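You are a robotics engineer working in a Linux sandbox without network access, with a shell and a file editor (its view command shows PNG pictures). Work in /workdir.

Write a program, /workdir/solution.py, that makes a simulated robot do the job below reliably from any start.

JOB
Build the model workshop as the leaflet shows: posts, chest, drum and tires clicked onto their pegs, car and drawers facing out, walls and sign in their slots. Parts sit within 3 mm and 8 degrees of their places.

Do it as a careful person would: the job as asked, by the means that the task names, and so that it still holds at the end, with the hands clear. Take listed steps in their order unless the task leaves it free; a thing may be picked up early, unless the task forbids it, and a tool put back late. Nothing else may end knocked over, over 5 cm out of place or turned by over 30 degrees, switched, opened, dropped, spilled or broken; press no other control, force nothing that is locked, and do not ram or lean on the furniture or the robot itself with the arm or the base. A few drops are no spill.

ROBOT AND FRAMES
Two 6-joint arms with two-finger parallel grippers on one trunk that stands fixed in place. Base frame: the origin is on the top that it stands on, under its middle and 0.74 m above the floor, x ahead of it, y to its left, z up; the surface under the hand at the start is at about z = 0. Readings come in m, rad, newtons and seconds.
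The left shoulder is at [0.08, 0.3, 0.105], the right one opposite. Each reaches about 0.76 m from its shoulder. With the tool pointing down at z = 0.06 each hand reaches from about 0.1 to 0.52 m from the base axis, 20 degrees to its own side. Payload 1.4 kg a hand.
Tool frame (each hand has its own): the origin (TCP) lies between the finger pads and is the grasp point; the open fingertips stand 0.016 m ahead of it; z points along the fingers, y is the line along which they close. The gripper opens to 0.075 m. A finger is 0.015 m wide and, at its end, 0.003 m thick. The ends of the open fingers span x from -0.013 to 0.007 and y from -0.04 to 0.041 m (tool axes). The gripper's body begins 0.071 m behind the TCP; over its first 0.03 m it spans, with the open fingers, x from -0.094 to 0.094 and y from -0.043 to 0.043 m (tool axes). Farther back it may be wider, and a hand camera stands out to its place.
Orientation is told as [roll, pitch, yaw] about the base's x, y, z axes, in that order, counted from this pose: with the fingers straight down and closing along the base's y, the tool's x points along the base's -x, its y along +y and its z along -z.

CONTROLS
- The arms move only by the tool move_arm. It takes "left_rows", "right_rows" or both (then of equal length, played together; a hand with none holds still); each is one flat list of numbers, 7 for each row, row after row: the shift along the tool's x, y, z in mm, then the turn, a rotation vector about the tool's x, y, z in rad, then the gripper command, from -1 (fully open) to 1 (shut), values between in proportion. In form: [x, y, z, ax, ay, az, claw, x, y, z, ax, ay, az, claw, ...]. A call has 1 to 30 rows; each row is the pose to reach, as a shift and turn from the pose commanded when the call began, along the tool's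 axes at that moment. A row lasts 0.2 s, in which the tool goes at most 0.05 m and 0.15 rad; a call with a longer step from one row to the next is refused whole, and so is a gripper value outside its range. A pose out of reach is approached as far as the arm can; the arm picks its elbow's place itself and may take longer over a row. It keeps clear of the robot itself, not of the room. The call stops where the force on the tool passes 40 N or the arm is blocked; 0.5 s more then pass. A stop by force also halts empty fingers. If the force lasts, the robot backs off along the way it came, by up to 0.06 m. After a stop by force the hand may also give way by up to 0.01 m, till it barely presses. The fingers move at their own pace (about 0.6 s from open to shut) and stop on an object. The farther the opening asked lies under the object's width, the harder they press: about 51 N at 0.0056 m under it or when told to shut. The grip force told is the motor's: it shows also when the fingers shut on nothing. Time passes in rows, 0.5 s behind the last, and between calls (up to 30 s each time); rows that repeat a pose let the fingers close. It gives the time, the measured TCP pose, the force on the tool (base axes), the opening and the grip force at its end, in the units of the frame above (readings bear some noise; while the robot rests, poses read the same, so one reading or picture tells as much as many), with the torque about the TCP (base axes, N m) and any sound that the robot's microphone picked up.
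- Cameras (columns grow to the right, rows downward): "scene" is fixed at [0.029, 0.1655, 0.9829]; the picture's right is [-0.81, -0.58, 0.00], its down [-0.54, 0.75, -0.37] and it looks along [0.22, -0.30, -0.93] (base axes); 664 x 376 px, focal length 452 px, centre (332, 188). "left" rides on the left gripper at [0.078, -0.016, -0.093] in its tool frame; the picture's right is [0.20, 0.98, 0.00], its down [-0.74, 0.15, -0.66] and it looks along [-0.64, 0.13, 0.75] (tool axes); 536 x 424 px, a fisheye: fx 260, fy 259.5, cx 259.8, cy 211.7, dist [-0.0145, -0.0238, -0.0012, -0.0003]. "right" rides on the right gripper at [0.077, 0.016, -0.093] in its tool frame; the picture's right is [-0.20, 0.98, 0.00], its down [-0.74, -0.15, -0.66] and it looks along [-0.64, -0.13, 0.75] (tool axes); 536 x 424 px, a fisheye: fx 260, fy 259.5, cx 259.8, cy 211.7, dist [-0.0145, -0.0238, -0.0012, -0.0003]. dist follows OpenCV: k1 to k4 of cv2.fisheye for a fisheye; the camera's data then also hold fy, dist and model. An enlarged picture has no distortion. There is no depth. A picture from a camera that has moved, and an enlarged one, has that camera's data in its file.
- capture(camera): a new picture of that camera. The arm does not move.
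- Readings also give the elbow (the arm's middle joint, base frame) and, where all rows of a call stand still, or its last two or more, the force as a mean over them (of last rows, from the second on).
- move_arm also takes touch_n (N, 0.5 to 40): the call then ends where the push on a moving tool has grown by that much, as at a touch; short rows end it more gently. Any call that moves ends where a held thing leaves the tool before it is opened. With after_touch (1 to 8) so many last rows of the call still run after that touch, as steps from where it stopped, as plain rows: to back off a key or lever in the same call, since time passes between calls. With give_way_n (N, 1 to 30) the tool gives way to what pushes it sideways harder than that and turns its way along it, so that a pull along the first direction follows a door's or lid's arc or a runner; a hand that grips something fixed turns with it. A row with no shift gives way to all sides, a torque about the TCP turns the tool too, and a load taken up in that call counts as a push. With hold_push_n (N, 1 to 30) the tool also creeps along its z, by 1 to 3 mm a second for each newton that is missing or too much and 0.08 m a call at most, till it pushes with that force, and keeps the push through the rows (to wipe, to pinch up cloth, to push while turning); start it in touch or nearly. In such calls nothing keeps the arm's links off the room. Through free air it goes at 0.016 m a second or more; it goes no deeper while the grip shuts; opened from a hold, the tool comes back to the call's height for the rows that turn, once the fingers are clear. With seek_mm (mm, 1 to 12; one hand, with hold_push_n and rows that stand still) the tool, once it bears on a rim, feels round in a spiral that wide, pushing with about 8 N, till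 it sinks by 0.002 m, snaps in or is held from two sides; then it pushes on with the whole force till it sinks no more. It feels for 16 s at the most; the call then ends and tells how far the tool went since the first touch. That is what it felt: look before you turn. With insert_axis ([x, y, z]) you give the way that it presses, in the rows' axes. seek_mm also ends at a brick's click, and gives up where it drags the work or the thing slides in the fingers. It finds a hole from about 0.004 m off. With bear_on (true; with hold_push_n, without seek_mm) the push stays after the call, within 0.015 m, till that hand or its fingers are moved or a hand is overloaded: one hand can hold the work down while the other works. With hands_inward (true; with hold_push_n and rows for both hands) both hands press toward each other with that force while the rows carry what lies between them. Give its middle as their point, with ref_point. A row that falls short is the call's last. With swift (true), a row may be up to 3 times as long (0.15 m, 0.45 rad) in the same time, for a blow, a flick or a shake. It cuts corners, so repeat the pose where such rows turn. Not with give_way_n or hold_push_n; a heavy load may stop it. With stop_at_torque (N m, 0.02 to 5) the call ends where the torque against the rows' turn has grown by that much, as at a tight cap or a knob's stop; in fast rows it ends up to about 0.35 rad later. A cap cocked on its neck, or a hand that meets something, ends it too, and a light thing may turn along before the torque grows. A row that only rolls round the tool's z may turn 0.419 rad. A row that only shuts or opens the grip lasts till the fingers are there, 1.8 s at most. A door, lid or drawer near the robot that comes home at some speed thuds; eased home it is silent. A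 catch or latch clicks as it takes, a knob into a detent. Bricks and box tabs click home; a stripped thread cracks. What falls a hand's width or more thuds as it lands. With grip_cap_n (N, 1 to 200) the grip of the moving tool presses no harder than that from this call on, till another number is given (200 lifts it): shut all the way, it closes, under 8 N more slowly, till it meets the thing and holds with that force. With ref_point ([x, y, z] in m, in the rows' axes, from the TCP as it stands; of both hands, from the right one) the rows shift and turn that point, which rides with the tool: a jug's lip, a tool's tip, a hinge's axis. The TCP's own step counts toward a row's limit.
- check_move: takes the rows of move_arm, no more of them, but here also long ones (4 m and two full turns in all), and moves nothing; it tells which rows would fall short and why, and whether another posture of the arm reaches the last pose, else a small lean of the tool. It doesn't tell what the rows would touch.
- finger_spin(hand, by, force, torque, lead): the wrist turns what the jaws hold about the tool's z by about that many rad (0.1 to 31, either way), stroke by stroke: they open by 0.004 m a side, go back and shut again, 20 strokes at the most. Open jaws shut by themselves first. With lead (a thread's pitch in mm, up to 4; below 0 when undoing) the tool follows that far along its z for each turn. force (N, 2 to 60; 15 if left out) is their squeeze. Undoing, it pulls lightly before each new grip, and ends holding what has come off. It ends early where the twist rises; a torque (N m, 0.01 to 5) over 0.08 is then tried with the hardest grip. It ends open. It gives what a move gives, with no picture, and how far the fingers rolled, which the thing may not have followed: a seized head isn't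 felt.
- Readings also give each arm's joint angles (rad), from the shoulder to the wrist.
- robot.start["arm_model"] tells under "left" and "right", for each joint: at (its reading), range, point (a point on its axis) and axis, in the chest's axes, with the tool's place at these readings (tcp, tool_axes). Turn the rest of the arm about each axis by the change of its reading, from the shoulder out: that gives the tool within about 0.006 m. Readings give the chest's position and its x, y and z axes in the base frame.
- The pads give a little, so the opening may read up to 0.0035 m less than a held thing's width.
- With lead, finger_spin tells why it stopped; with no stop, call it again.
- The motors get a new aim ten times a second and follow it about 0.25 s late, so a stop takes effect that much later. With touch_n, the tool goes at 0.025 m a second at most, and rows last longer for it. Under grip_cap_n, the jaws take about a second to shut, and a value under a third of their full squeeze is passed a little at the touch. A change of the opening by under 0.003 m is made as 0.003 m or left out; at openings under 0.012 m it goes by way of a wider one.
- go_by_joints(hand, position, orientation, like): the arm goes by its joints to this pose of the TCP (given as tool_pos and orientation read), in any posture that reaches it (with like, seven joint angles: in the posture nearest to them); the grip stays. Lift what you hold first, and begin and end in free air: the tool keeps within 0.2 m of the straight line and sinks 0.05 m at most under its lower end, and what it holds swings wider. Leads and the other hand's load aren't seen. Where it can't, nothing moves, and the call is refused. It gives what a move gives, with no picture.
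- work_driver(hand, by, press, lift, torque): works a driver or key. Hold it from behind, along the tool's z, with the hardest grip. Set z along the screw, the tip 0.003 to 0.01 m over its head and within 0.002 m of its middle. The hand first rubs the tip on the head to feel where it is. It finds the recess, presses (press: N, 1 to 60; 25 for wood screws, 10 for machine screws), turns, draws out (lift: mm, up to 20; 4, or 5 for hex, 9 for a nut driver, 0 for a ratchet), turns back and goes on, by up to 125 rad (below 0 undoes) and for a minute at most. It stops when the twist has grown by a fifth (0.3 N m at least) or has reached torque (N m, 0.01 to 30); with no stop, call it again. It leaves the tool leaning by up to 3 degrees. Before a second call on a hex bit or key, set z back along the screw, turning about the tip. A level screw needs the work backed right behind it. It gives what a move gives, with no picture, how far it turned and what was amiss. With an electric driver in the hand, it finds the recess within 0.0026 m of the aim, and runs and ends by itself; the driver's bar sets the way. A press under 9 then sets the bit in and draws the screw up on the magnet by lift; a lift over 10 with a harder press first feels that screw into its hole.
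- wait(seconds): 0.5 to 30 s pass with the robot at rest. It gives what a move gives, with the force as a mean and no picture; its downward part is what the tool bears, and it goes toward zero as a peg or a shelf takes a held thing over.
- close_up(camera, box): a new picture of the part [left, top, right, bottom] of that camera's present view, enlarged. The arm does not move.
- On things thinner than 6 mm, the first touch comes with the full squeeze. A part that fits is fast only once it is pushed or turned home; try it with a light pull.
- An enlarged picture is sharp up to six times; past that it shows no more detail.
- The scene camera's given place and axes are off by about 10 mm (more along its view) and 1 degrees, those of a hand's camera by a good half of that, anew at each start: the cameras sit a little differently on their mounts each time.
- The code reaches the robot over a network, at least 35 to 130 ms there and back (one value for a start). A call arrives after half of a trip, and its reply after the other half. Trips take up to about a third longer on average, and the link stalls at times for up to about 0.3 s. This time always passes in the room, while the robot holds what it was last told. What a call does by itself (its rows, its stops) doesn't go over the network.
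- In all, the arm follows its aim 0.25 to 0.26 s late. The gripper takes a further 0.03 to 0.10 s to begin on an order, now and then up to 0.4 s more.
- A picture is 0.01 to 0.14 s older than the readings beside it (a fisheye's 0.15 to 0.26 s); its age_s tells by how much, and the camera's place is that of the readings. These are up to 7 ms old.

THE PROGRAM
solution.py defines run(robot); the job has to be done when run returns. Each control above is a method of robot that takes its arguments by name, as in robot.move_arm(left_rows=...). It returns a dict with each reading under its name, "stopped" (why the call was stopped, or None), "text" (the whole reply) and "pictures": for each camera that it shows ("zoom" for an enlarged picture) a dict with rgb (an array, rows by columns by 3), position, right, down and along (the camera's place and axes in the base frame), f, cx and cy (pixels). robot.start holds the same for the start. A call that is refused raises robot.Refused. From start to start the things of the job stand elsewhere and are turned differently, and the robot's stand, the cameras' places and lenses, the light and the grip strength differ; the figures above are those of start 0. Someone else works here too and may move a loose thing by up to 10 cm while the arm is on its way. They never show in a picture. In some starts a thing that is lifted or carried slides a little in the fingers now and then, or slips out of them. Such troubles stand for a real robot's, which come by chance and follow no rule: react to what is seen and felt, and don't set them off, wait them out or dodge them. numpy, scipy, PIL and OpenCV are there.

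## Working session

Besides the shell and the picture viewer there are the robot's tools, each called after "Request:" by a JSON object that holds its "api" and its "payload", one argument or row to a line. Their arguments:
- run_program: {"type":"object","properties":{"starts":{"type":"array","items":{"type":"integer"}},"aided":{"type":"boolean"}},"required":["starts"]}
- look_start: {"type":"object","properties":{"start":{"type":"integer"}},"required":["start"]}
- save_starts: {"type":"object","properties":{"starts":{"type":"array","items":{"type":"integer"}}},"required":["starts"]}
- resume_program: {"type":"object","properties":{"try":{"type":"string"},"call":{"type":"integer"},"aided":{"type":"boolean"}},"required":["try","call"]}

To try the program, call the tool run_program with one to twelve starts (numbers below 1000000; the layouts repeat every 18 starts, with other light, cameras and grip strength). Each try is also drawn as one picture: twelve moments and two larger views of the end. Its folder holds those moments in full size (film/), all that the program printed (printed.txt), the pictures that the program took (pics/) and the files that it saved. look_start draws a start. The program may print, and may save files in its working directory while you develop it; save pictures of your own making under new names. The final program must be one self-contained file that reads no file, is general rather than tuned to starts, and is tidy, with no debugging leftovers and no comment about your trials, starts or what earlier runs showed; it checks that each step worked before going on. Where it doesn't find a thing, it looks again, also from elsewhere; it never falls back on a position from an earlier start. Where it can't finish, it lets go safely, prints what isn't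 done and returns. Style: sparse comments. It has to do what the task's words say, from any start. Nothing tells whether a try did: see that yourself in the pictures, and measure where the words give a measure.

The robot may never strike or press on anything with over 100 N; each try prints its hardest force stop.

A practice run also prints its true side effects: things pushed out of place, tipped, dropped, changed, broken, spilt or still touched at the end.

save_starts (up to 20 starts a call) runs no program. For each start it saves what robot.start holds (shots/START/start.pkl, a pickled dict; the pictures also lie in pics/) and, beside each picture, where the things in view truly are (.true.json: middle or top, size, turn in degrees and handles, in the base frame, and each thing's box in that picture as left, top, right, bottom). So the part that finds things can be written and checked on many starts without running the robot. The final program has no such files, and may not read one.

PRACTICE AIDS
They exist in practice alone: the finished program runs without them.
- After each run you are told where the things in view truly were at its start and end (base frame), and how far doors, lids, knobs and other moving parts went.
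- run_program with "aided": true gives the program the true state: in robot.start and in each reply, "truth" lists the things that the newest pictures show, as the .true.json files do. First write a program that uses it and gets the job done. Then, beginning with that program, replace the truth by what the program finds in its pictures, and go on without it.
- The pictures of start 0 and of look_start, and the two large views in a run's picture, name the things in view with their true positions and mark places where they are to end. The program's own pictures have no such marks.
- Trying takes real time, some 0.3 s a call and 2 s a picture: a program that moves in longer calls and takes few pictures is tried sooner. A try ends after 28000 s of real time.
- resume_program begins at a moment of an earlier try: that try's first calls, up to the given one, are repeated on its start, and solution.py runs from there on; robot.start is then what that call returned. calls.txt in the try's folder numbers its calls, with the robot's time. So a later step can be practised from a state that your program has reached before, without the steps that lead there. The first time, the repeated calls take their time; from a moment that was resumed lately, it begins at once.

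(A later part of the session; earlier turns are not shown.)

```bash
cd /workdir && cat src/c_vision.py src/d_parts.py
```

```text
# ---------------------------------------------------------------- pictures

# Middle hue, its half width (degrees), and the saturations between which the colour sets in.
HUES = {"yellow": (52, 9, 0.30, 0.60), "orange": (22, 11, 0.35, 0.70), "red": (357, 14, 0.15, 0.50),
        "blue": (220, 22, 0.15, 0.45), "green": (128, 35, 0.15, 0.45), "brick": (10, 13, 0.25, 0.50)}


class View:
    """A picture with its lens and the pose of its camera."""

    def __init__(self, picture, T, gains=(1, 1, 1)):
        self.rgb = picture["rgb"].astype(np.float32) * (np.float32(gains) / 255)
        self.f = np.array([picture["f"], picture.get("fy", picture["f"])])
        self.c = np.array([picture["cx"], picture["cy"]])
        self.dist = picture["dist"] if picture.get("model") == "fisheye" else None
        self.size = np.array(self.rgb.shape[1::-1])
        self.T = T
        self.cues = {}

    @property
    def eye(self):
        return self.T[:3, 3]

    def bend(self, a):
        k, b = self.dist, a * a
        return a * (1 + b * (k[0] + b * (k[1] + b * (k[2] + b * k[3]))))

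    def project(self, P):
        d = (np.asarray(P) - self.eye) @ self.T[:3, :3]
        if self.dist is None:
            return self.c + self.f * d[..., :2] / np.maximum(d[..., 2:], 1e-4)
        r = np.maximum(norm(d[..., :2]), 1e-9)
        a = np.minimum(np.arctan2(r, d[..., 2]), 1.5)
        return self.c + self.f * d[..., :2] * (self.bend(a) / r)[..., None]

    def rays(self, uv):
        m = (np.asarray(uv, float) - self.c) / self.f
        if self.dist is not None:
            r, grid = np.maximum(norm(m), 1e-9), np.linspace(0, 1.5, 400)
            m = m * (np.tan(np.interp(r, self.bend(grid), grid)) / r)[..., None]
        return unit(np.concatenate([m, np.ones_like(m[..., :1])], -1)) @ self.T[:3, :3].T

    def on_level(self, uv, z):
        D = self.rays(uv)
        return self.eye + D * ((z - self.eye[2]) / np.minimum(D[..., 2], -1e-3))[..., None]

    def shows(self, uv, margin=3):
        ok = ((uv > margin) & (uv < self.size - margin)).all(-1)
        return ok if self.dist is None else ok & (norm(uv - self.c) < 0.97 * self.f[0] - margin)

    def cue(self, name):
        if name not in self.cues:
            self.cues[name] = self.make_cue(name)
        return self.cues[name]

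    def make_cue(self, name):
        if name == "smooth":
            return cv2.GaussianBlur(self.rgb, (0, 0), 0.7)
        if name == "hsv":
            return cv2.cvtColor(self.cue("smooth"), cv2.COLOR_RGB2HSV)
        if name == "any":
            return np.sqrt(self.cue("smooth") + 0.02)
        r, g, b = cv2.split(self.cue("smooth"))
        if name in ("light", "dark"):
            light = np.sqrt((r + g + b) / 3 + 0.02)
            return 2 * light if name == "light" else -2 * light
        if name == "paint":
            return 2 * (np.minimum(r, g) - b) / (np.maximum(r, g) + 0.1)
        hue, sat, val = cv2.split(self.cue("hsv"))
        middle, half, lo, hi = HUES[name]
        near = ramp(np.abs(wrap(hue - middle, 360)), half + 5, half - 2)
        return (near * ramp(sat, lo, hi) * ramp(val, 0.06, 0.14)).astype(np.float32)

    def read(self, name, uv):
        uv = np.asarray(uv, np.float32) - 0.5
        if uv.ndim == 2:
            return self.read(name, uv[:, None] + 0.5)[:, 0]
        return cv2.remap(self.cue(name), uv, None, cv2.INTER_LINEAR, borderMode=cv2.BORDER_REPLICATE)


class Shape:
    """Convex pieces and flat marks."""

    def __init__(self, solids, marks=(), creases=0.3):
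        self.solids, self.marks, self.creases = list(solids), list(marks), creases
        self.points = np.vstack([s.points for s in self.solids])
        self.lo, self.hi = self.points.min(0), self.points.max(0)
        self.centre = (self.lo + self.hi) / 2
        self.radius = norm(self.points - self.centre).max()

    def entry(self, T, eye, D, grow=0.0, colour=None):
        eye, D = apply(inv(T), eye), D @ T[:3, :3]
        t = np.full(len(D), np.inf)
        for s in self.solids:
            if colour is None or s.colour == colour:
                to = s.centre - eye
                near = np.flatnonzero(norm(np.cross(D, to)) < (s.radius + 2 * abs(grow)) * norm(D))
                if len(near):
                    t[near] = np.minimum(t[near], s.entry(eye, D[near], grow))
        return t

    def edges(self, eye):
        """The edges that face the eye, as ends, outward ways, cues, weights and whether they are rims."""
        A, B, O, cue, weight, rim = [], [], [], [], [], []
        for s in self.solids:
            if s.colour is None:
                continue
            front = (s.n @ eye + s.d > 0)[s.sides]
            outline = front[:, 0] != front[:, 1]
            keep = outline | (front[:, 0] & s.sharp & (self.creases > 0))
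            A += list(s.ends[keep, 0])
            B += list(s.ends[keep, 1])
            O += list(s.n[s.sides[keep]].sum(1))
            cue += [s.colour if o else "any" for o in outline[keep]]
            weight += [1.0 if o else self.creases for o in outline[keep]]
            rim += list(outline[keep])
        for a, b, away, facing, name, w in self.marks:
            if facing @ unit(eye - a) > 0.08:
                for store, value in zip((A, B, O, cue, weight, rim), (a, b, away, name, w, False)):
                    store.append(value)
        return [np.array(v) for v in (A, B, O, cue, weight, rim)]


class Contour:
    """Points on the visible edges of a shape in one view."""

    def __init__(self, shape, T, view, blockers=(), spacing=5.0):
        self.view, self.uv = view, ()
        A, B, O, cue, weight, rim = shape.edges(apply(inv(T), view.eye))
        if not len(A):
            return
        step = spacing * max(norm(apply(T, shape.centre) - view.eye), 0.08) / view.f[0]
        length = norm(B - A)
        ends = np.cumsum(length)
        at = np.arange(step / 2, ends[-1], max(step, ends[-1] / 2500))
        e = np.searchsorted(ends, at)
        P = apply(T, B[e] + (A[e] - B[e]) * ((ends[e] - at) / length[e])[:, None])
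        uv = view.project(P)
        keep = view.shows(uv) & ((P - view.eye) @ view.T[:3, 2] > 0.01)
        P, uv, e = P[keep], uv[keep], e[keep]
        keep = shape.entry(T, view.eye, P - view.eye, -0.1 * MM) > 0.999
        for other, at_pose, grow in blockers:
            keep[keep] = other.entry(at_pose, view.eye, P[keep] - view.eye, grow) > 1
        P, uv, e = P[keep], uv[keep], e[keep]
        along = view.project(P + unit(B - A)[e] @ T[:3, :3].T * 1e-4) - uv
        n = unit(along[:, ::-1] * [1, -1])
        n *= np.where(((view.project(P + O[e] @ T[:3, :3].T * 1e-4) - uv) * n).sum(1) < 0, -1, 1)[:, None]
        self.cue, self.weight = cue[e].astype("U8"), weight[e] * ramp(norm(along) / 1e-4 * step / spacing, 0, 0.7)
        beside = view.rays(uv + 2 * n)
        for colour in set(self.cue[rim[e]]):
            inner = np.flatnonzero(rim[e] & (self.cue == colour))
            inner = inner[np.isfinite(shape.entry(T, view.eye, beside[inner], colour=colour))]
            self.cue[inner] = "any"
            self.weight[inner] *= shape.creases
        keep = self.weight > 0.05
        self.cue, self.weight, self.edge = self.cue[keep], self.weight[keep], e[keep]
        self.local, self.uv, self.n = apply(inv(T), P[keep]), uv[keep], n[keep]

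    def scan(self, reach):
        """How edge-like the picture is across each point, out to `reach` pixels."""
        self.step = max(0.5, reach / 24)
        self.s = np.arange(-int(reach / self.step) - 1, int(reach / self.step) + 2) * self.step
        self.strength = np.zeros((len(self.uv), len(self.s)), np.float32)
        side = self.n[:, ::-1] * [1, -1]
        gap = max(1.0, self.step)

        def fall(name, i, by):
            line = self.uv[i, None] + self.s[:, None] * self.n[i, None]
            return sum(self.view.read(name, line + (k * side[i] - by * self.n[i])[:, None])
                       - self.view.read(name, line + (k * side[i] + by * self.n[i])[:, None]) for k in (-1, 1)) / 2

        for name in set(self.cue):
            i = np.flatnonzero(self.cue == name)
            if name == "any":
                self.strength[i] = 1.2 * norm(fall("any", i, gap))
            elif name in HUES:
                gate = 0.08 + np.clip(1.5 * fall(name, i, gap + 1), 0, 1)
                self.strength[i] = 3 * norm(fall("any", i, gap)) * gate
            else:
                self.strength[i] = np.maximum(fall(name, i, gap), 0)
        self.score = self.strength / (self.strength + 0.1)

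    def offsets(self, T):
        return ((self.view.project(apply(T, self.local)) - self.uv) * self.n).sum(1)

    def slopes(self, T):
        P = apply(T, self.local)
        uv = self.view.project(P)
        G = np.stack([((self.view.project(P + 1e-5 * e) - uv) * self.n).sum(1) for e in np.eye(3)], 1) / 1e-5
        return np.c_[G, np.cross(P - T[:3, 3], G)]

    def score_at(self, offsets):
        k = np.clip(np.rint((offsets - self.s[0]) / self.step).astype(int), 0, len(self.s) - 1)
        return self.score[np.arange(len(self.uv)), k]

    def peaks(self, offsets, width):
        """The edge that each point most likely belongs to, and how sure that is."""
        S = self.strength
        top = (S[:, 1:-1] >= S[:, :-2]) & (S[:, 1:-1] > S[:, 2:])
        merit = top * np.sqrt(S[:, 1:-1]) * np.exp(-0.5 * ((self.s[1:-1] - offsets[:, None]) / width) ** 2)
        i, k = np.arange(len(S)), merit.argmax(1) + 1
        a, b, c = S[i, k - 1], S[i, k], S[i, k + 1]
        fine = np.clip(0.5 * (c - a) / np.maximum(2 * b - a - c, 1e-6), -0.5, 0.5)
        return self.s[k] + fine * self.step, ramp(b, 0.03, 0.15) * (merit.max(1) > 0)


class Fit:
    """A pose with the share of edges that back it, their number, and its covariance."""

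    def __init__(self, T, share=0.0, count=0.0, cov=None, contours=()):
        self.T, self.share, self.count, self.cov, self.contours = T, share, count, cov, contours


def spread(mm, deg):
    return np.diag(np.r_[np.broadcast_to(mm, 3) * MM, np.broadcast_to(deg, 3) * DEG] ** 2)


def search(contours, T, mean, cov):
    """The best pose within the scanned reach, by a narrowing random search."""
    rng = np.random.default_rng(0)
    J = [c.slopes(T) for c in contours]
    total = sum(c.weight.sum() for c in contours)
    info, off = inv(cov), delta(mean, T)
    reach = min(c.s[-1] for c in contours)
    seen = sum(j.T @ (j * c.weight[:, None]) for j, c in zip(J, contours)) / total
    best, C = np.zeros(6), inv(info + seen / (0.5 * reach) ** 2)
    centre, scores = best, [c.score for c in contours]
    for blur in (7, 7, 5, 3, 3, 1):
        D = np.vstack([best, rng.normal(size=(300, 6)) @ np.linalg.cholesky(C).T + centre])
        for c, raw in zip(contours, scores):
            c.score = cv2.blur(cv2.dilate(raw, np.ones((1, blur), np.uint8)), (blur, 1))
        merit = sum(c.score_at(D @ j.T) @ c.weight for j, c in zip(J, contours)) / total
        merit -= 0.004 * (((D + off) @ info) * (D + off)).sum(1)
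        elite = D[np.argsort(-merit)[:25]]
        best, centre, C = elite[0], elite.mean(0), 0.15 * C + np.cov(elite.T)
    return nudge(T, best)


def fit(shape, T, cov, views, blockers=(), reach=(12, 5), mean=None):
    """Fits the shape's edges to the views, from T, which is known to within cov."""
    mean = T if mean is None else mean
    info, H, contours = inv(cov), None, []
    for r in reach:
        contours = [Contour(shape, T, v, blockers, 7.0 if r > 6 else 4.0) for v in views]
        contours = [c for c in contours if len(c.uv)]
        if sum(len(c.uv) for c in contours) < 8:
            return Fit(T, cov=cov)
        for c in contours:
            c.scan(r)
        if r > 6:
            T = search(contours, T, mean, cov)
            continue
        for width in (r, r / 2, r / 3, r / 4, 1.0):
            H, g = info.copy(), -info @ delta(mean, T)
            for c in contours:
                now = c.offsets(T)
                goal, sure = c.peaks(now, max(width, 1.5))
                c.miss = goal - now
                c.backed = sure * ramp(np.abs(c.miss), 2.2, 1.2)
                w = 0.5 * c.weight * sure / (1 + (c.miss / max(width, 1.0)) ** 2) ** 2
                J = c.slopes(T)
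                H += J.T @ (J * w[:, None])
                g += J.T @ (w * c.miss)
            T = nudge(T, np.linalg.solve(H, g))
    count = sum(c.weight @ c.backed for c in contours)
    return Fit(T, count / sum(c.weight.sum() for c in contours), count, inv(H), contours)


# ---------------------------------------------------------------- the kit (mm; z up, the open side toward -y)

def slab_shape():
    marks = patch(rect(100, (68.2, 73.5), 0), EZ, "dark")
    for side in (-1, 1):
        marks += patch(rect((side * 107.3, side * 112.6), 56, 0), EZ, "dark")
    for x, y in ((-97.0, None), (22.7, None), (None, 56.6), (None, -67.2)):
        line = rect((-97, 22.7), (y - 0.8, y + 0.8), 0) if x is None else rect((x - 0.8, x + 0.8), (-67.2, 56.6), 0)
        marks += [m for m in patch(line, EZ, "paint", 0.7) if norm(m[1] - m[0]) > 0.01]
    for x in -103.3 + 13.86 * np.arange(15):
        marks += patch([(x, -78, 0), (x + 6.9, -78, 0), (x + 12, -71.5, 0), (x + 5.1, -71.5, 0)], EZ, "paint", 0.7)
    marks += patch(rect(120, 80, 0), EZ, "any")
    return Shape([box(120, 80, (-17, 0))], marks)


SLAB = slab_shape()
```

```bash
cd /workdir && cat src/e_motion.py src/f_calib.py
```

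```text
# ---------------------------------------------------------------- moving and looking

def camera_pose(picture):
    U, _, V = np.linalg.svd(np.array([picture["right"], picture["down"], picture["along"]]).T)
    return pose(U @ V, picture["position"])


class Arm:
    """One arm. Its poses are true ones: the readings, corrected by the calibration."""

    def __init__(self, cell, hand):
        self.cell, self.robot, self.hand = cell, cell.robot, hand
        self.offsets, self.drift, self.gains = np.zeros(6), np.eye(4), np.ones(3)
        self.opening, self.held, self.grasp = OPEN, None, None
        self.read(self.robot.start)
        picture = self.robot.start["pictures"][hand]
        self.mount = self.given_mount = inv(self.reading) @ camera_pose(picture)
        self.lens, self.home = View(picture, np.eye(4)), self.q

    def read(self, reply):
        roll, pitch, yaw = reply[self.hand + "_orientation"]
        self.reading = pose(about(2, yaw) @ about(1, pitch) @ about(0, roll) @ DOWN, reply[self.hand + "_tool_pos"])
        self.width = reply[self.hand + "_width"]
        self.force = np.array(reply[self.hand + "_contact_force"])

    @property
    def q(self):
        return inverse(self.hand, self.reading) + self.offsets

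    @property
    def T(self):
        return self.forward(self.q)

    def chain(self, Q):
        T, joints = chain(self.hand, Q)
        return self.drift @ T, apply(self.drift, joints)

    def forward(self, Q):
        return self.chain(Q)[0]

    def inverse(self, T):
        return inverse(self.hand, inv(self.drift) @ T)

    def room(self, Q):
        """How far the joints stay from their limits."""
        return np.minimum(Q - self.offsets - Q_LOW, Q_HIGH - Q + self.offsets).min(-1)

    def gaps(self, Q, opening=None, load=None, blocks=None):
        """The least distance of the arm, and of the load's points (tool frame), from what is in the way."""
        balls = hand_balls(self.hand, self.opening if opening is None else opening)
        if load is not None:
            balls = np.vstack([balls, np.c_[load, np.zeros(len(load))]])
        T, joints = self.chain(Q)
        links, radii = arm_balls(joints)
        P = np.concatenate([balls[:, :3] @ np.swapaxes(T[:, :3, :3], 1, 2) + T[:, None, :3, 3], links], 1)
        blocks = self.cell.blocks(self) if blocks is None else blocks
        return least_gap(P, np.r_[balls[:, 3], radii], blocks, TABLE)

    def load(self):
        return None if self.held is None else apply(inv(self.grasp), self.held.kind.skin)

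    def blocks(self):
        """This arm as it stands in the other's way."""
        T, joints = self.chain(self.q)
        out = [Block((-100, 105), 65, (-200, 16), T)]
        for a, b, half in zip(joints, joints[1:], (45, 60, 40, 40)):
            out.append(Block(half, half, (-35, norm(b - a) / MM + 35), pose(swing(EZ, b - a), a)))
        if self.held is not None:
            out += [Block(*b.extents, T @ inv(self.grasp)) for b in self.held.kind.blocks]
        return out

    def play(self, poses, **options):
        """One call through these true poses."""
        claw = float(np.clip(1 - 2 * self.opening / OPEN, -1, 1))
        told = forward(self.hand, self.inverse(np.array(poses)) - self.offsets)
        rows = [[*(D[:3, 3] / MM), *rotvec(D[:3, :3]), claw] for D in inv(self.reading) @ told]
        return self.call(rows, **options)

    def call(self, rows, **options):
        reply = self.robot.move_arm(**{self.hand + "_rows": [float(v) for v in np.ravel(rows)]}, **options)
        self.cell.hear(reply)
        return reply

    def follow(self, path):
        """Goes along joint waypoints, easing in and out of each call."""
        Q = np.vstack([between(a, b, 0.01)[1:] for a, b in zip(path, path[1:])])
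        while len(Q):
            Q = np.vstack([between(self.q, Q[0], 0.01), Q[1:]])
            T = self.forward(Q)
            turns = np.arccos(np.clip(((T[1:, :3, :3] * T[:-1, :3, :3]).sum((1, 2)) - 1) / 2, -1, 1))
            cost = np.maximum.reduce([norm(np.diff(T[:, :3, 3], axis=0)) / 0.035, turns / 0.12,
                                      np.abs(np.diff(Q, axis=0)).max(1) / 0.13])
            s = np.r_[0, np.cumsum(cost + 1e-9)]
            last = np.searchsorted(s, 23, "right") - 1
            n = int(s[last]) + 3
            speed = np.minimum(np.minimum(np.arange(1, n + 1), np.arange(n, 0, -1)), 2.5)
            at = np.cumsum(speed) / speed.sum() * s[last]
            rows = np.stack([np.interp(at, s, column) for column in Q.T], 1)
            reply = self.play(self.forward(np.vstack([rows, rows[-1]])))
            if reply["stopped"] or norm(self.T[:3, 3] - T[last, :3, 3]) > 0.02:
                raise Trouble(f"the {self.hand} arm was held up on its way")
            Q = Q[last + 1:]

    def travel(self, q, margin=0.018):
        blocks, load = self.cell.blocks(self), self.load()
        path = route(self.q, q, lambda Q: self.gaps(Q, load=load, blocks=blocks), margin, self.cell.rng)
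        if path is None:
            raise Trouble(f"no free way for the {self.hand} arm")
        self.follow(path)

    def slide(self, T, step=0.012, rest=1, **options):
        """Goes straight to the pose."""
        start = self.T
        d = delta(start, T)
        n = int(min(max(norm(d[:3]) / step, norm(d[3:]) / 0.08), 26)) + 1
        reply = self.play([nudge(start, d * min(k / n, 1)) for k in range(1, n + rest + 1)], **options)
        if reply["stopped"] and not options:
            raise Trouble(f"the {self.hand} hand ran into something")
        return reply

    def settle(self, T, point=(0, 0, 0), tolerance=0.5 * MM, tries=4):
        """Corrects the pose till it is right at a point of the tool's frame."""
        for _ in range(tries):
            now = self.T
            if norm(apply(now, point) - apply(T, point)) < tolerance and norm(delta(now, T)[3:]) < 8 * tolerance:
                return
            self.slide(T)

    def grip(self, opening, rows=4):
        self.opening = opening
        return self.play([self.T] * rows)

    def view(self, points=None, least=90):
        """A new picture from the hand, enlarged on these points."""
        if points is None:
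            picture = self.robot.capture(camera=self.hand)["pictures"][self.hand]
        else:
            uv = self.lens.project(apply(inv(self.T @ self.mount), points))
            lo, hi = np.clip(uv.min(0), 0, self.lens.size), np.clip(uv.max(0), 0, self.lens.size)
            half = np.clip((hi - lo).max(), least, 330) / 2
            middle = np.clip((lo + hi) / 2, half + [35, 0], self.lens.size - half - [50, 0])
            frame = [int(round(v)) for v in np.r_[middle - half, middle + half]]
            picture = self.robot.close_up(camera=self.hand, box=frame)["pictures"]["zoom"]
        q = inverse(self.hand, camera_pose(picture) @ inv(self.given_mount))
        view = View(picture, self.forward(q + self.offsets) @ self.mount, self.gains)
        view.arm, view.q, view.width = self, q, self.width
        return view

    def vantages(self, target, distance, cost, count=1, margin=0.025, owner=None, blocks=None):
        """Joint angles from which the camera has a free view of the target, cheapest first.

        cost takes the camera poses and the joint angles."""
        rng, n = self.cell.rng, 5000
        R = about(2, rng.uniform(-np.pi, np.pi, n)) @ about(1, rng.uniform(-0.7, 0.6, n))
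        R = R @ about(0, rng.uniform(-0.7, 0.7, n)) @ DOWN
        up = rng.uniform(0.15, 0.5, n)
        sight = np.c_[np.zeros(n), -np.sin(up), np.cos(up)] * rng.uniform(*distance, (n, 1))
        T = pose(R, target - (R @ apply(self.mount, sight)[..., None])[..., 0])
        Q = self.inverse(T)
        ok = self.room(Q) > 0.03
        Q, eyes = Q[ok], T[ok] @ self.mount
        order = np.argsort(cost(eyes, Q))
        blocks = self.cell.blocks(self) if blocks is None else blocks
        screens = [b for b in blocks if b.owner != "unknown" and b.gap(target) > 2 * MM
                   and (owner is None or b.owner is not owner)]
        found = []
        for batch in np.array_split(order, len(order) // 60 + 1):
            if len(found) >= count or not len(batch):
                break
            line = target + (eyes[batch, None, :3, 3] - target) * np.linspace(0.04, 0.8, 40)[:, None]
            clear = least_gap(line, np.zeros(40), screens, -1) > 3 * MM
            found += list(Q[batch][clear & (self.gaps(Q[batch], load=self.load(), blocks=blocks) > margin)])
        return np.array(found[:count]).reshape(-1, 6)

    def effort(self, Q):
        return np.abs(Q - self.q).max(-1)


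# ---------------------------------------------------------------- calibration

SLAB_TOP = 0.0185
PLAY = np.array([0.08, 0.07, 0.07, 0.17, 0.15, 0.1]) * DEG


def flatten(view, middle, half, z, pixel):
    """Where the cells of a square grid on the level z lie in the picture, and which of them it shows."""
    steps = (np.arange(2 * int(half / pixel) + 1) - int(half / pixel)) * pixel
    x, y = np.meshgrid(middle[0] + steps, middle[1] + steps)
    P = np.stack([x, y, np.full_like(x, z)], -1)
    uv = view.project(P)
    return P, uv, view.shows(uv) & ((P - view.eye) @ view.T[:3, 2] > 0.02)


def slab_guesses(view):
    """Poses of the pale rectangles of the slab's size that stand out most."""
    pixel = 4 * MM
    P, uv, shown = flatten(view, (0.3, 0), 0.42, SLAB_TOP, pixel)
    pale = np.sqrt(view.read("smooth", uv).min(-1))
    pale = np.where(shown, pale, np.median(pale[shown])).astype(np.float32)
    x, y = np.meshgrid(*[np.arange(-42, 43) * pixel] * 2)
    found = []
    for yaw in np.arange(0, 180, 5) * DEG:
        edge = np.maximum(np.abs(x * np.cos(yaw) + y * np.sin(yaw)) - 0.12, np.abs(y * np.cos(yaw) - x * np.sin(yaw)) - 0.08)
        inner, outer = edge < 0, (edge > 0) & (edge < 0.02)
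        contrast = cv2.filter2D(pale, -1, np.float32(inner / inner.sum() - outer / outer.sum()))
        for i, j in np.argwhere(contrast == cv2.dilate(contrast, np.ones((25, 25), np.uint8))):
            found.append((contrast[i, j], yaw, P[i, j]))
    kept = []
    for _, yaw, p in sorted(found, key=lambda f: -f[0]):
        if len(kept) < 3 and all(norm(p - other) > 0.06 for _, other in kept):
            kept.append((yaw, p))
    return [pose(about(2, yaw + flip), p) for yaw, p in kept for flip in (0, np.pi)]


def twists(arm, Q, point):
    """How a frame at the point, riding on the tool, moves with each joint."""
    D = (arm.forward(Q[..., None, :] + 1e-6 * np.eye(6)) @ inv(arm.forward(Q))[..., None, :, :] - np.eye(4)) / 1e-6
    turns = np.stack([D[..., 2, 1], D[..., 0, 2], D[..., 1, 0]], -1)
    return np.swapaxes(np.concatenate([(D @ np.r_[point, 1])[..., :3], turns], -1), -1, -2)


class Calibration:
    """Each arm's joint offsets, camera mount and drift, from sightings of the slab and of the fingers."""

    PRIOR = np.tile(np.r_[np.array([1.2, 0.7, 0.7, 3, 2.5, 2.5]) * DEG, [5 * MM] * 3, [0.5 * DEG] * 3,
                          [0.03] * 3, np.array([0.6, 0.5, 0.1]) * DEG], 2)

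    def __init__(self, arms):
        self.arms, self.sights, self.fingers, self.moves = arms, [], [], []
        self.x, self.slab = np.zeros(36), None

    def add_slab(self, view, found):
        J = twists(view.arm, view.q, found.T[:3, 3]) * PLAY
        weight = inv(np.linalg.cholesky(found.cov + J @ J.T + spread(0.15, 0.05)))
        self.sights.append((view.arm, view.q, inv(view.T) @ found.T, weight))
        best = self.solve(self.moves)
        if best[0] > 25 + 8 * len(self.sights):
            for k in set(range(1, len(self.sights))) - set(self.moves):
                other = self.solve(self.moves + [k])
                best = min(best, (other[0] + 30, *other[1:]), key=lambda s: s[0])
        self.adopt(*best)

    def add_fingers(self, arm, mount):
        self.fingers.append((arm, mount))
        self.adopt(*self.solve(self.moves))

    def part(self, x, arm):
        x = x[18 * HANDS.index(arm.hand):]
        return x[:6], nudge(arm.given_mount, x[6:12]), nudge(np.eye(4), x[12:18])

    def solve(self, moves):
        """`moves` lists the sightings before which the slab was moved."""
        epochs = np.searchsorted(sorted(moves), np.arange(len(self.sights)), "right")

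        def tool(x, arm, q):
            offsets, _, drift = self.part(x, arm)
            return drift @ forward(arm.hand, q + offsets)

        def seen(x, k):
            arm, q, X, _ = self.sights[k]
            return tool(x, arm, q) @ self.part(x, arm)[1] @ X

        firsts = [seen(self.x, k) for k in [0] + sorted(moves)]
        firsts = [pose(about(2, heading(T[:, 0])), (*T[:2, 3], SLAB_TOP)) for T in firsts]

        def misses(x):
            slabs = x[36:].reshape(-1, 6)
            out = [x[:36] / self.PRIOR, (slabs[:, 2:5] / [0.7 * MM, 0.25 * DEG, 0.25 * DEG]).ravel()]
            for arm in self.arms:
                off = (tool(x, arm, arm.home) - forward(arm.hand, arm.home))[:3, 3]
                out.append(off / [2.5 * MM, 2.5 * MM, 1.5 * MM])
            for k, e in enumerate(epochs):
                out.append(self.sights[k][3] @ delta(nudge(firsts[e], slabs[e]), seen(x, k)))
            for arm, mount in self.fingers:
                off = delta(np.eye(4), mount @ inv(self.part(x, arm)[1]))
                out.append(off / np.repeat([0.25 * MM, 0.4 * DEG], 3))
            return np.concatenate(out)

        s = least_squares(misses, np.r_[self.x, np.zeros(6 * len(firsts))], x_scale=0.01, ftol=1e-3, max_nfev=12)
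        last = np.r_[:36, len(s.x) - 6:len(s.x)]
        return 2 * s.cost, moves, s.x[:36], nudge(firsts[-1], s.x[-6:]), inv(s.jac.T @ s.jac)[np.ix_(last, last)]

    def adopt(self, misfit, moves, x, slab, cov):
        self.misfit, self.moves, self.x, self.slab, self.cov = misfit, moves, x, slab, cov
        for arm in self.arms:
            arm.offsets, arm.mount, arm.drift = self.part(x, arm)

    def doubt(self, arm, Q):
        """The covariance of the slab's pose as it would be seen from these joint angles."""
        T = arm.forward(Q)
        R, lever = T[:, :3, :3], self.slab[:3, 3] - (T @ arm.mount)[:, :3, 3]
        J = np.zeros((len(Q), 6, 42))
        k = 18 * HANDS.index(arm.hand)
        J[:, :, k:k + 6] = twists(arm, Q, self.slab[:3, 3])
        J[:, :3, k + 6:k + 9] = J[:, 3:, k + 9:k + 12] = R
        J[:, :3, k + 9:k + 12] = np.cross(R, lever[..., None], axis=1)
        J[:, :, k + 12:k + 18] = np.eye(6)
        J[:, :3, k + 15:k + 18] = np.cross(np.eye(3), self.slab[:3, 3]).T
        J[:, :, 36:] = -np.eye(6)
        return J @ self.cov @ np.swapaxes(J, 1, 2) + spread(0.6, 0.17)
```

```bash
cd /workdir && cat src/g_cell.py src/z_debug.py exp/x1.py dev.py rep.py build.sh
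```

```text
# ---------------------------------------------------------------- the table and what is on it

PARK = np.array([-0.5, -0.5, 1.85, 1.35, 1.57, 0])
STANDS = [Block((-300, 50), 50, (0, 1200))] + [Block((5, 115), (y - 55, y + 55), (0, 130)) for y in (-300, 300)]
FINGER_SHAPE = Shape([Solid(FINGER[FINGER[:, 2] >= -8 * MM] / MM), Solid(FINGER[FINGER[:, 2] <= -8 * MM] / MM)])
BODY_SHAPE = Shape([box((-96, 8), 64, (-90, -58))])


def hand_screens(view, grow=1.5 * MM):
    """The parts of its own hand that hide things from the view."""
    T, out = view.T @ inv(view.arm.mount), shift(0, view.width / 2, 0)
    return [(FINGER_SHAPE, T @ out, grow), (FINGER_SHAPE, T @ MIRROR @ out, grow), (BODY_SHAPE, T, grow)]


class Cell:
    def __init__(self, robot):
        self.robot, self.rng = robot, np.random.default_rng(1)
        self.arms = [Arm(self, hand) for hand in HANDS]
        self.calibration = Calibration(self.arms)
        self.things = []
        self.fixed = [Block(1000, 1000, (0, 85), owner="unknown"), Block((470, 1000), 1000, (0, 280), owner="unknown")]

    def hear(self, reply):
        for arm in self.arms:
            arm.read(reply)

    def other(self, arm):
        return self.arms[arm is self.arms[0]]

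    def blocks(self, arm):
        out = STANDS + self.fixed + self.other(arm).blocks()
        return out + [b for t in self.things if t.T is not None for b in t.blocks()]

    def park(self, arm):
        if np.abs(arm.q - PARK - arm.offsets).max() > 0.1:
            arm.travel(PARK + arm.offsets)

    def rise(self):
        for arm in self.arms:
            arm.slide(nudge(arm.T, np.array([-0.01, 0, 0.03, 0, -0.05, 0])))
            arm.slide(nudge(arm.T, np.array([-0.04, 0, 0.04, 0, -0.2, 0])))

    def seek_slab(self, arm, view):
        screens = hand_screens(view, 5 * MM)
        fits = [fit(SLAB, T, spread((12, 12, 10), 3), [view], screens, (30, 20, 10, 5, 3)) for T in slab_guesses(view)]
        return max(fits, key=lambda f: f.share * (f.count > 100))

    def sight_slab(self, arm):
        """Adds the slab, as seen from where the arm is, to the calibration."""
        known = self.calibration.slab
        view = arm.view(None if known is None else apply(known, SLAB.points))
        found = Fit(None)
        if known is not None:
            doubt = self.calibration.doubt(arm, arm.q[None])[0] + spread(3, 0.5)
            found = fit(SLAB, known, doubt, [view], hand_screens(view, 5 * MM), (30, 15, 5, 3))
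        if found.share < 0.7:
            view = view if known is None else arm.view()
            found = self.seek_slab(arm, view)
        if found.share < 0.7 or found.count < 100:
            return False
        self.calibration.add_slab(view, found)
        return True

    def calibrate(self, arm, count):
        """Looks at the slab from the poses that tell most about the arm."""
        self.park(self.other(arm))
        cal, seen = self.calibration, 0
        for attempt in range(count + 8):
            if cal.slab is None:
                middle = np.array([0.3, 0.02, 0]) + min(attempt, 2) * self.rng.uniform(-0.04, 0.04, 3) * [1, 1, 0]
                Q = arm.vantages(middle, (0.25, 0.32), lambda E, Q: self.rng.random(len(Q)) * attempt * 0.1 + norm(E[:, :2, 3] - middle[:2]))
            else:
                def cost(E, Q):
                    low = unit(E[:, :3, 3] - cal.slab[:3, 3])[:, 2] < 0.6
                    return 0.8 * arm.effort(Q) + 20 * low - np.linalg.slogdet(cal.doubt(arm, Q))[1] + 20 * (arm.effort(Q) < 0.3)
                Q = arm.vantages(cal.slab[:3, 3], (0.17, 0.33), cost)
            if len(Q):
                arm.travel(Q[0])
                seen += self.sight_slab(arm)
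            if seen == count:
                return
        if seen < 3:
            raise Trouble("the slab was not found")


# ---- debugging layer (development only)
import pickle as _pk, time as _tm, traceback as _tb
np.set_printoptions(precision=3, suppress=True, linewidth=200, legacy='1.25')
def dd(d): return np.r_[d[:3]*1000,d[3:]/DEG].round(2)
def _strip(r):
    r=dict(r);r['pictures']={k:{a:b for a,b in p.items() if a!='rgb'} for k,p in (r.get('pictures') or {}).items()};return r
class Rec:
    def __init__(s,robot):
        s._r=robot;s.start=robot.start;s.Refused=robot.Refused;s.n=0;s.clock=0;s.truth=robot.start.get('truth')
        s._f=not isinstance(robot.__class__.__dict__.get('replay'),int);s._all=[];s._lines=[];s._put('start',{},robot.start)
    def _put(s,name,k,r):
        s._all.append((name,k,_strip(r)))
        if len(s._all)%100==0: s.save()
    def save(s):
        if s._f:
            with open('rec.pkl','wb') as f: _pk.dump(s._all,f)
            with open('log.txt','w') as f: f.write('\n'.join(s._lines)+'\n')
    def __getattr__(s,name):
        def f(**k):
            r=getattr(s._r,name)(**k);s.n+=1;s.clock=r.get('clock',s.clock);s._put(name,k,r);s.last=r
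            if r.get('truth'): s.truth=r['truth']
            if r.get('stopped'): LOG('STOP',r['stopped'][:90])
            if 'sound' in r.get('text',''): LOG('SOUND',[l for l in r['text'].split('\n') if 'sound' in l])
            return r
        return f
REC=[None]
def LOG(*a):
    r=REC[0];t=' '.join([f'[{r.n} {r.clock:.0f}s]']+[str(x) for x in a]);r._lines.append(t)
    if not r._f: print(t)
def overlay(v,f=(),txt=None,sc=1):
    im=(np.clip(v.rgb,0,1)[:,:,::-1]*255).astype(np.uint8).copy()
    if sc!=1: im=cv2.resize(im,None,fx=sc,fy=sc,interpolation=cv2.INTER_CUBIC)
    for ff in (f if isinstance(f,(list,tuple)) else [f]):
      for c in ff.contours:
        if c.view is v and hasattr(c,'backed'):
            for u,b in zip(v.project(apply(ff.T,c.local)),c.backed):
                cv2.circle(im,(int(u[0]*sc),int(u[1]*sc)),1,(0,255,0) if b>0.5 else (255,0,255),-1)
    if txt: cv2.putText(im,txt,(3,40),0,0.6,(255,255,0),2)
    return im

def truth(cell,name): return [t for t in cell.robot.start['truth'] if name in t['name']]
def tpose(t): return pose(about(2,t['yaw']*DEG),t['centre'])
def keep(views,name,v):
    views[name]=dict(n=REC[0].n,T=v.T,q=v.q,hand=v.arm.hand,width=v.width,mount=v.arm.mount);_pk.dump(views,open('views.pkl','wb'))
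def run(robot):
    REC[0]=robot=Rec(robot);t0=_tm.time()
    cell=Cell(robot);cal=cell.calibration;left,right=cell.arms
    cell.rise()
    for arm in (right,left):
        cell.calibrate(arm,7);print(arm.hand,robot.clock,'misfit',round(cal.misfit),cal.moves,(arm.offsets/DEG).round(2),dd(delta(arm.given_mount,arm.mount)),cal.slab[:3,3],heading(cal.slab[:,0])/DEG)
    print(truth(cell,'slab'),_tm.time()-t0)
    W=tpose(truth(cell,'long')[0]);W[2,3]=0
    cell.fixed=[Block((140,600),(-650,300),(0,280),W),Block(115,(-100,10),(0,97),W),Block(125,(-160,10),(0,36),W),Block(1000,1000,(0,32),owner='unknown')]
    V={}
    def around(arm,name,P,size,dist,n,el=0.75):
        seen=[]
        for k in range(n):
            def cost(E,Q):
                d=unit(E[:,:3,3]-P);c=0.03*arm.effort(Q)+3*np.maximum(el-d[:,2],0)
                return c-(np.min([norm(d-s) for s in seen],0) if seen else d[:,2])
            Q=arm.vantages(P,dist,cost,margin=0.012)
            if not len(Q): print('noview',name);return
            try: arm.travel(Q[0],0.012)
            except Trouble as e: print(e);continue
            v=arm.view(P+np.vstack([np.eye(3),-np.eye(3)])*size);seen.append(unit(v.eye-P));keep(V,f'{name}{k}',v)
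    for arm in (left,right):
        cell.park(cell.other(arm))
        P=cal.slab[:3,3]
        Q=arm.vantages(P,(0.15,0.16),lambda E,Q:norm(forward(arm.hand,Q)[:,:3,3]-P-[0,0,0.05]),margin=0.01)
        arm.travel(Q[0],0.012)
        for w in (0.075,0.045,0.02):
            arm.grip(w);keep(V,f'fing{arm.hand}{int(w*1000)}',arm.view(apply(arm.T,[[0,-.06,-0.02],[0,.06,-0.02],[0,0,0.03]])))
        arm.grip(OPEN)
        around(arm,'slab'+arm.hand,P,0.12,(0.13,0.2),4)
        if arm is left:
            around(arm,'long',apply(W,[0,0,0.1]),0.13,(0.17,0.25),5,0.3)
            around(arm,'side',apply(W,[0,-0.09,0.1]),0.09,(0.13,0.2),5,0.3)
            around(arm,'sign',np.array(truth(cell,'sign')[0]['centre'])+[0,0,0.015],0.12,(0.15,0.22),4,0.4)
        else:
            for nm,size,dist in (('tire',0.02,(0.12,0.15)),('post',0.03,(0.12,0.15)),('drum',0.02,(0.12,0.15)),('chest',0.03,(0.12,0.15)),('deck',0.07,(0.13,0.18)),('coupe',0.06,(0.13,0.18))):
                for t in truth(cell,nm)[:1]: around(arm,nm,np.array(t['centre']),size,dist,5,0.5)
    print(_tm.time()-t0,robot.clock)
import glob,pickle,time,sys
_src=''.join(open(f).read() for f in sorted(glob.glob('/workdir/src/[a-y]_*.py')))
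open('/tmp/src.py','w').write(_src);exec(compile(_src,'/tmp/src.py','exec'))
np.set_printoptions(precision=3,suppress=True,linewidth=170,legacy='1.25')
from mont import mont
def load(d,img=True):
    L={p['name']:p for p in pickle.load(open(d+'/log.pkl','rb'))}
    if img:
        for n,p in L.items(): p['rgb']=cv2.imread(f'{d}/{n}.png')[:,:,::-1].copy()
    return L
def campose(p):
    U,_,V=np.linalg.svd(np.array([p['right'],p['down'],p['along']]).T);return pose(U@V,p['position'])
def overlay(v,f,txt=None,sc=1):
    im=(np.clip(v.rgb,0,1)[:,:,::-1]*255).astype(np.uint8).copy()
    if sc!=1: im=cv2.resize(im,None,fx=sc,fy=sc,interpolation=cv2.INTER_CUBIC)
    for ff in (f if isinstance(f,list) else [f]):
      for c in ff.contours:
        if c.view is v:
            for u,b in zip(v.project(apply(ff.T,c.local)),c.backed):
                cv2.circle(im,(int(u[0]*sc),int(u[1]*sc)),1,(0,255,0) if b>0.5 else (255,0,255),-1)
    if txt: cv2.putText(im,txt,(3,20),0,0.7,(255,255,0),2)
    return im
def dd(d): return np.r_[d[:3]*1000,d[3:]/DEG].round(2)
FINGERBOX=Shape([Solid([(x,s*y,z) for x,y,z in [(8,37,17),(-14,37,17),(8,42,17),(-14,42,17),(8,37,-75),(8,62,-75),(-95,37,-75),(-95,62,-75)]]) for s in(-1,1)]+[box((-95,10),65,(-160,-68))])
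def toolpose(st,h):
    r=st[h+'_orientation'];return pose(rot(EZ*r[2])@rot(EY*r[1])@rot(EX*r[0])@np.diag([-1.,1,-1]),st[h+'_tool_pos'])
from dev import *
def records(d):
    return pickle.load(open(d+'/rec.pkl','rb'))
import json
import functools
@functools.cache
def picmap(d):
    calls=[int(l.split()[0]) for l in open(d+'/calls.txt') if l.split()[-1] in('capture','close_up')]
    files=sorted((f for f in glob.glob(d+'/pics/*.png') if '/000_' not in f),key=lambda f:int(f.split('/')[-1].split('_')[0]))
    if len(calls)!=len(files): print('pics',len(calls),len(files))
    return dict(zip(calls,files))
def picfile(d,n):
    f=picmap(d)[n];p=json.load(open(f[:-3]+'json'));p['rgb']=cv2.imread(f)[:,:,::-1].copy();return p
def withpics(d,n,r):
    r=dict(r);r['pictures']={k:dict(p,rgb=cv2.imread(picmap(d)[n] if n else f'{d}/pics/000_{k}.png')[:,:,::-1].copy()) for k,p in r['pictures'].items()};return r
class End(BaseException): pass
class Replay:
    class Refused(Exception): pass
    replay=1
    def __init__(s,d,stop=None): s.d=d;s.R=records(d);s.n=0;s.start=withpics(d,0,s.R[0][2]);s.stop=stop or len(s.R)-1
    def __getattr__(s,name):
        def f(**k):
            if s.n>=s.stop: raise End()
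            s.n+=1;nm,k0,r=s.R[s.n]
            if nm!=name: print('DIVERGED at',s.n,nm,name);raise End()
            return withpics(s.d,s.n,r)
        return f
def saved(d):
    V={}
    for name,x in pickle.load(open(d+'/views.pkl','rb')).items():
        p=picfile(d,x['n']);v=View(p,x['T']);v.__dict__.update(q=x['q'],width=x['width'],hand=x['hand'],mount=x['mount'])
        v.arm=type('A',(),dict(mount=x['mount'],hand=x['hand']))
        V[name]=v
    return V
def calviews(st):
    V=saved(f'runs/010_start{st}');C,slab=pickle.load(open('cal4.pkl','rb'))[st]
    for v in V.values():
        off,mount,dr=C[v.hand];v.T=dr@forward(v.hand,v.q+off)@mount;v.arm.mount=mount
    t=json.load(open(glob.glob(f'shots/{st}/pics/*scene*.true.json')[0]))['things']
    return V,slab,t
def bgr(v): return (np.clip(v.rgb,0,1)[:,:,::-1]*255).astype(np.uint8).copy()
def sheet(ims,cols,out='v/a.png',size=None):
    if size: ims=[cv2.resize(i,(size,int(size*i.shape[0]/i.shape[1])),interpolation=cv2.INTER_AREA) for i in ims]
    h=max(i.shape[0] for i in ims);w=max(i.shape[1] for i in ims);S=np.zeros((h*((len(ims)-1)//cols+1),w*cols,3),np.uint8)
    for k,i in enumerate(ims): S[k//cols*h:k//cols*h+i.shape[0],k%cols*w:k%cols*w+i.shape[1]]=i
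    cv2.imwrite(out,S)
def ortho(v,F,xr,yr,res,grid=10):
    x,y=np.meshgrid(np.arange(*xr,res),np.arange(yr[1],yr[0],-res))
    uv=v.project(apply(F,np.stack([x,y,0*x],-1)*MM)).astype(np.float32)-0.5
    im=cv2.remap(bgr(v),uv,None,cv2.INTER_CUBIC)
    if grid:
      for g in range(-300,300,grid):
        if xr[0]<=g<xr[1]: k=int(round((g-xr[0])/res));im[::5,k]=(0,255,255);cv2.putText(im,str(g),(k+1,10),0,0.35,(255,255,0))
        if yr[0]<g<=yr[1]: k=int(round((yr[1]-g)/res));im[k,::5]=(0,255,255);cv2.putText(im,str(g),(0,k-1),0,0.35,(255,255,0))
    return im
#!/bin/bash
# build.sh            -> final program;  build.sh dev [extra files] -> with the debugging layer
cd /workdir
if [ "$1" = dev ]; then shift; cat src/[a-y]_*.py src/z_debug.py "$@" > solution.py; else cat src/[a-y]_*.py > solution.py; fi
python3 -m py_compile solution.py && wc -l solution.py
```

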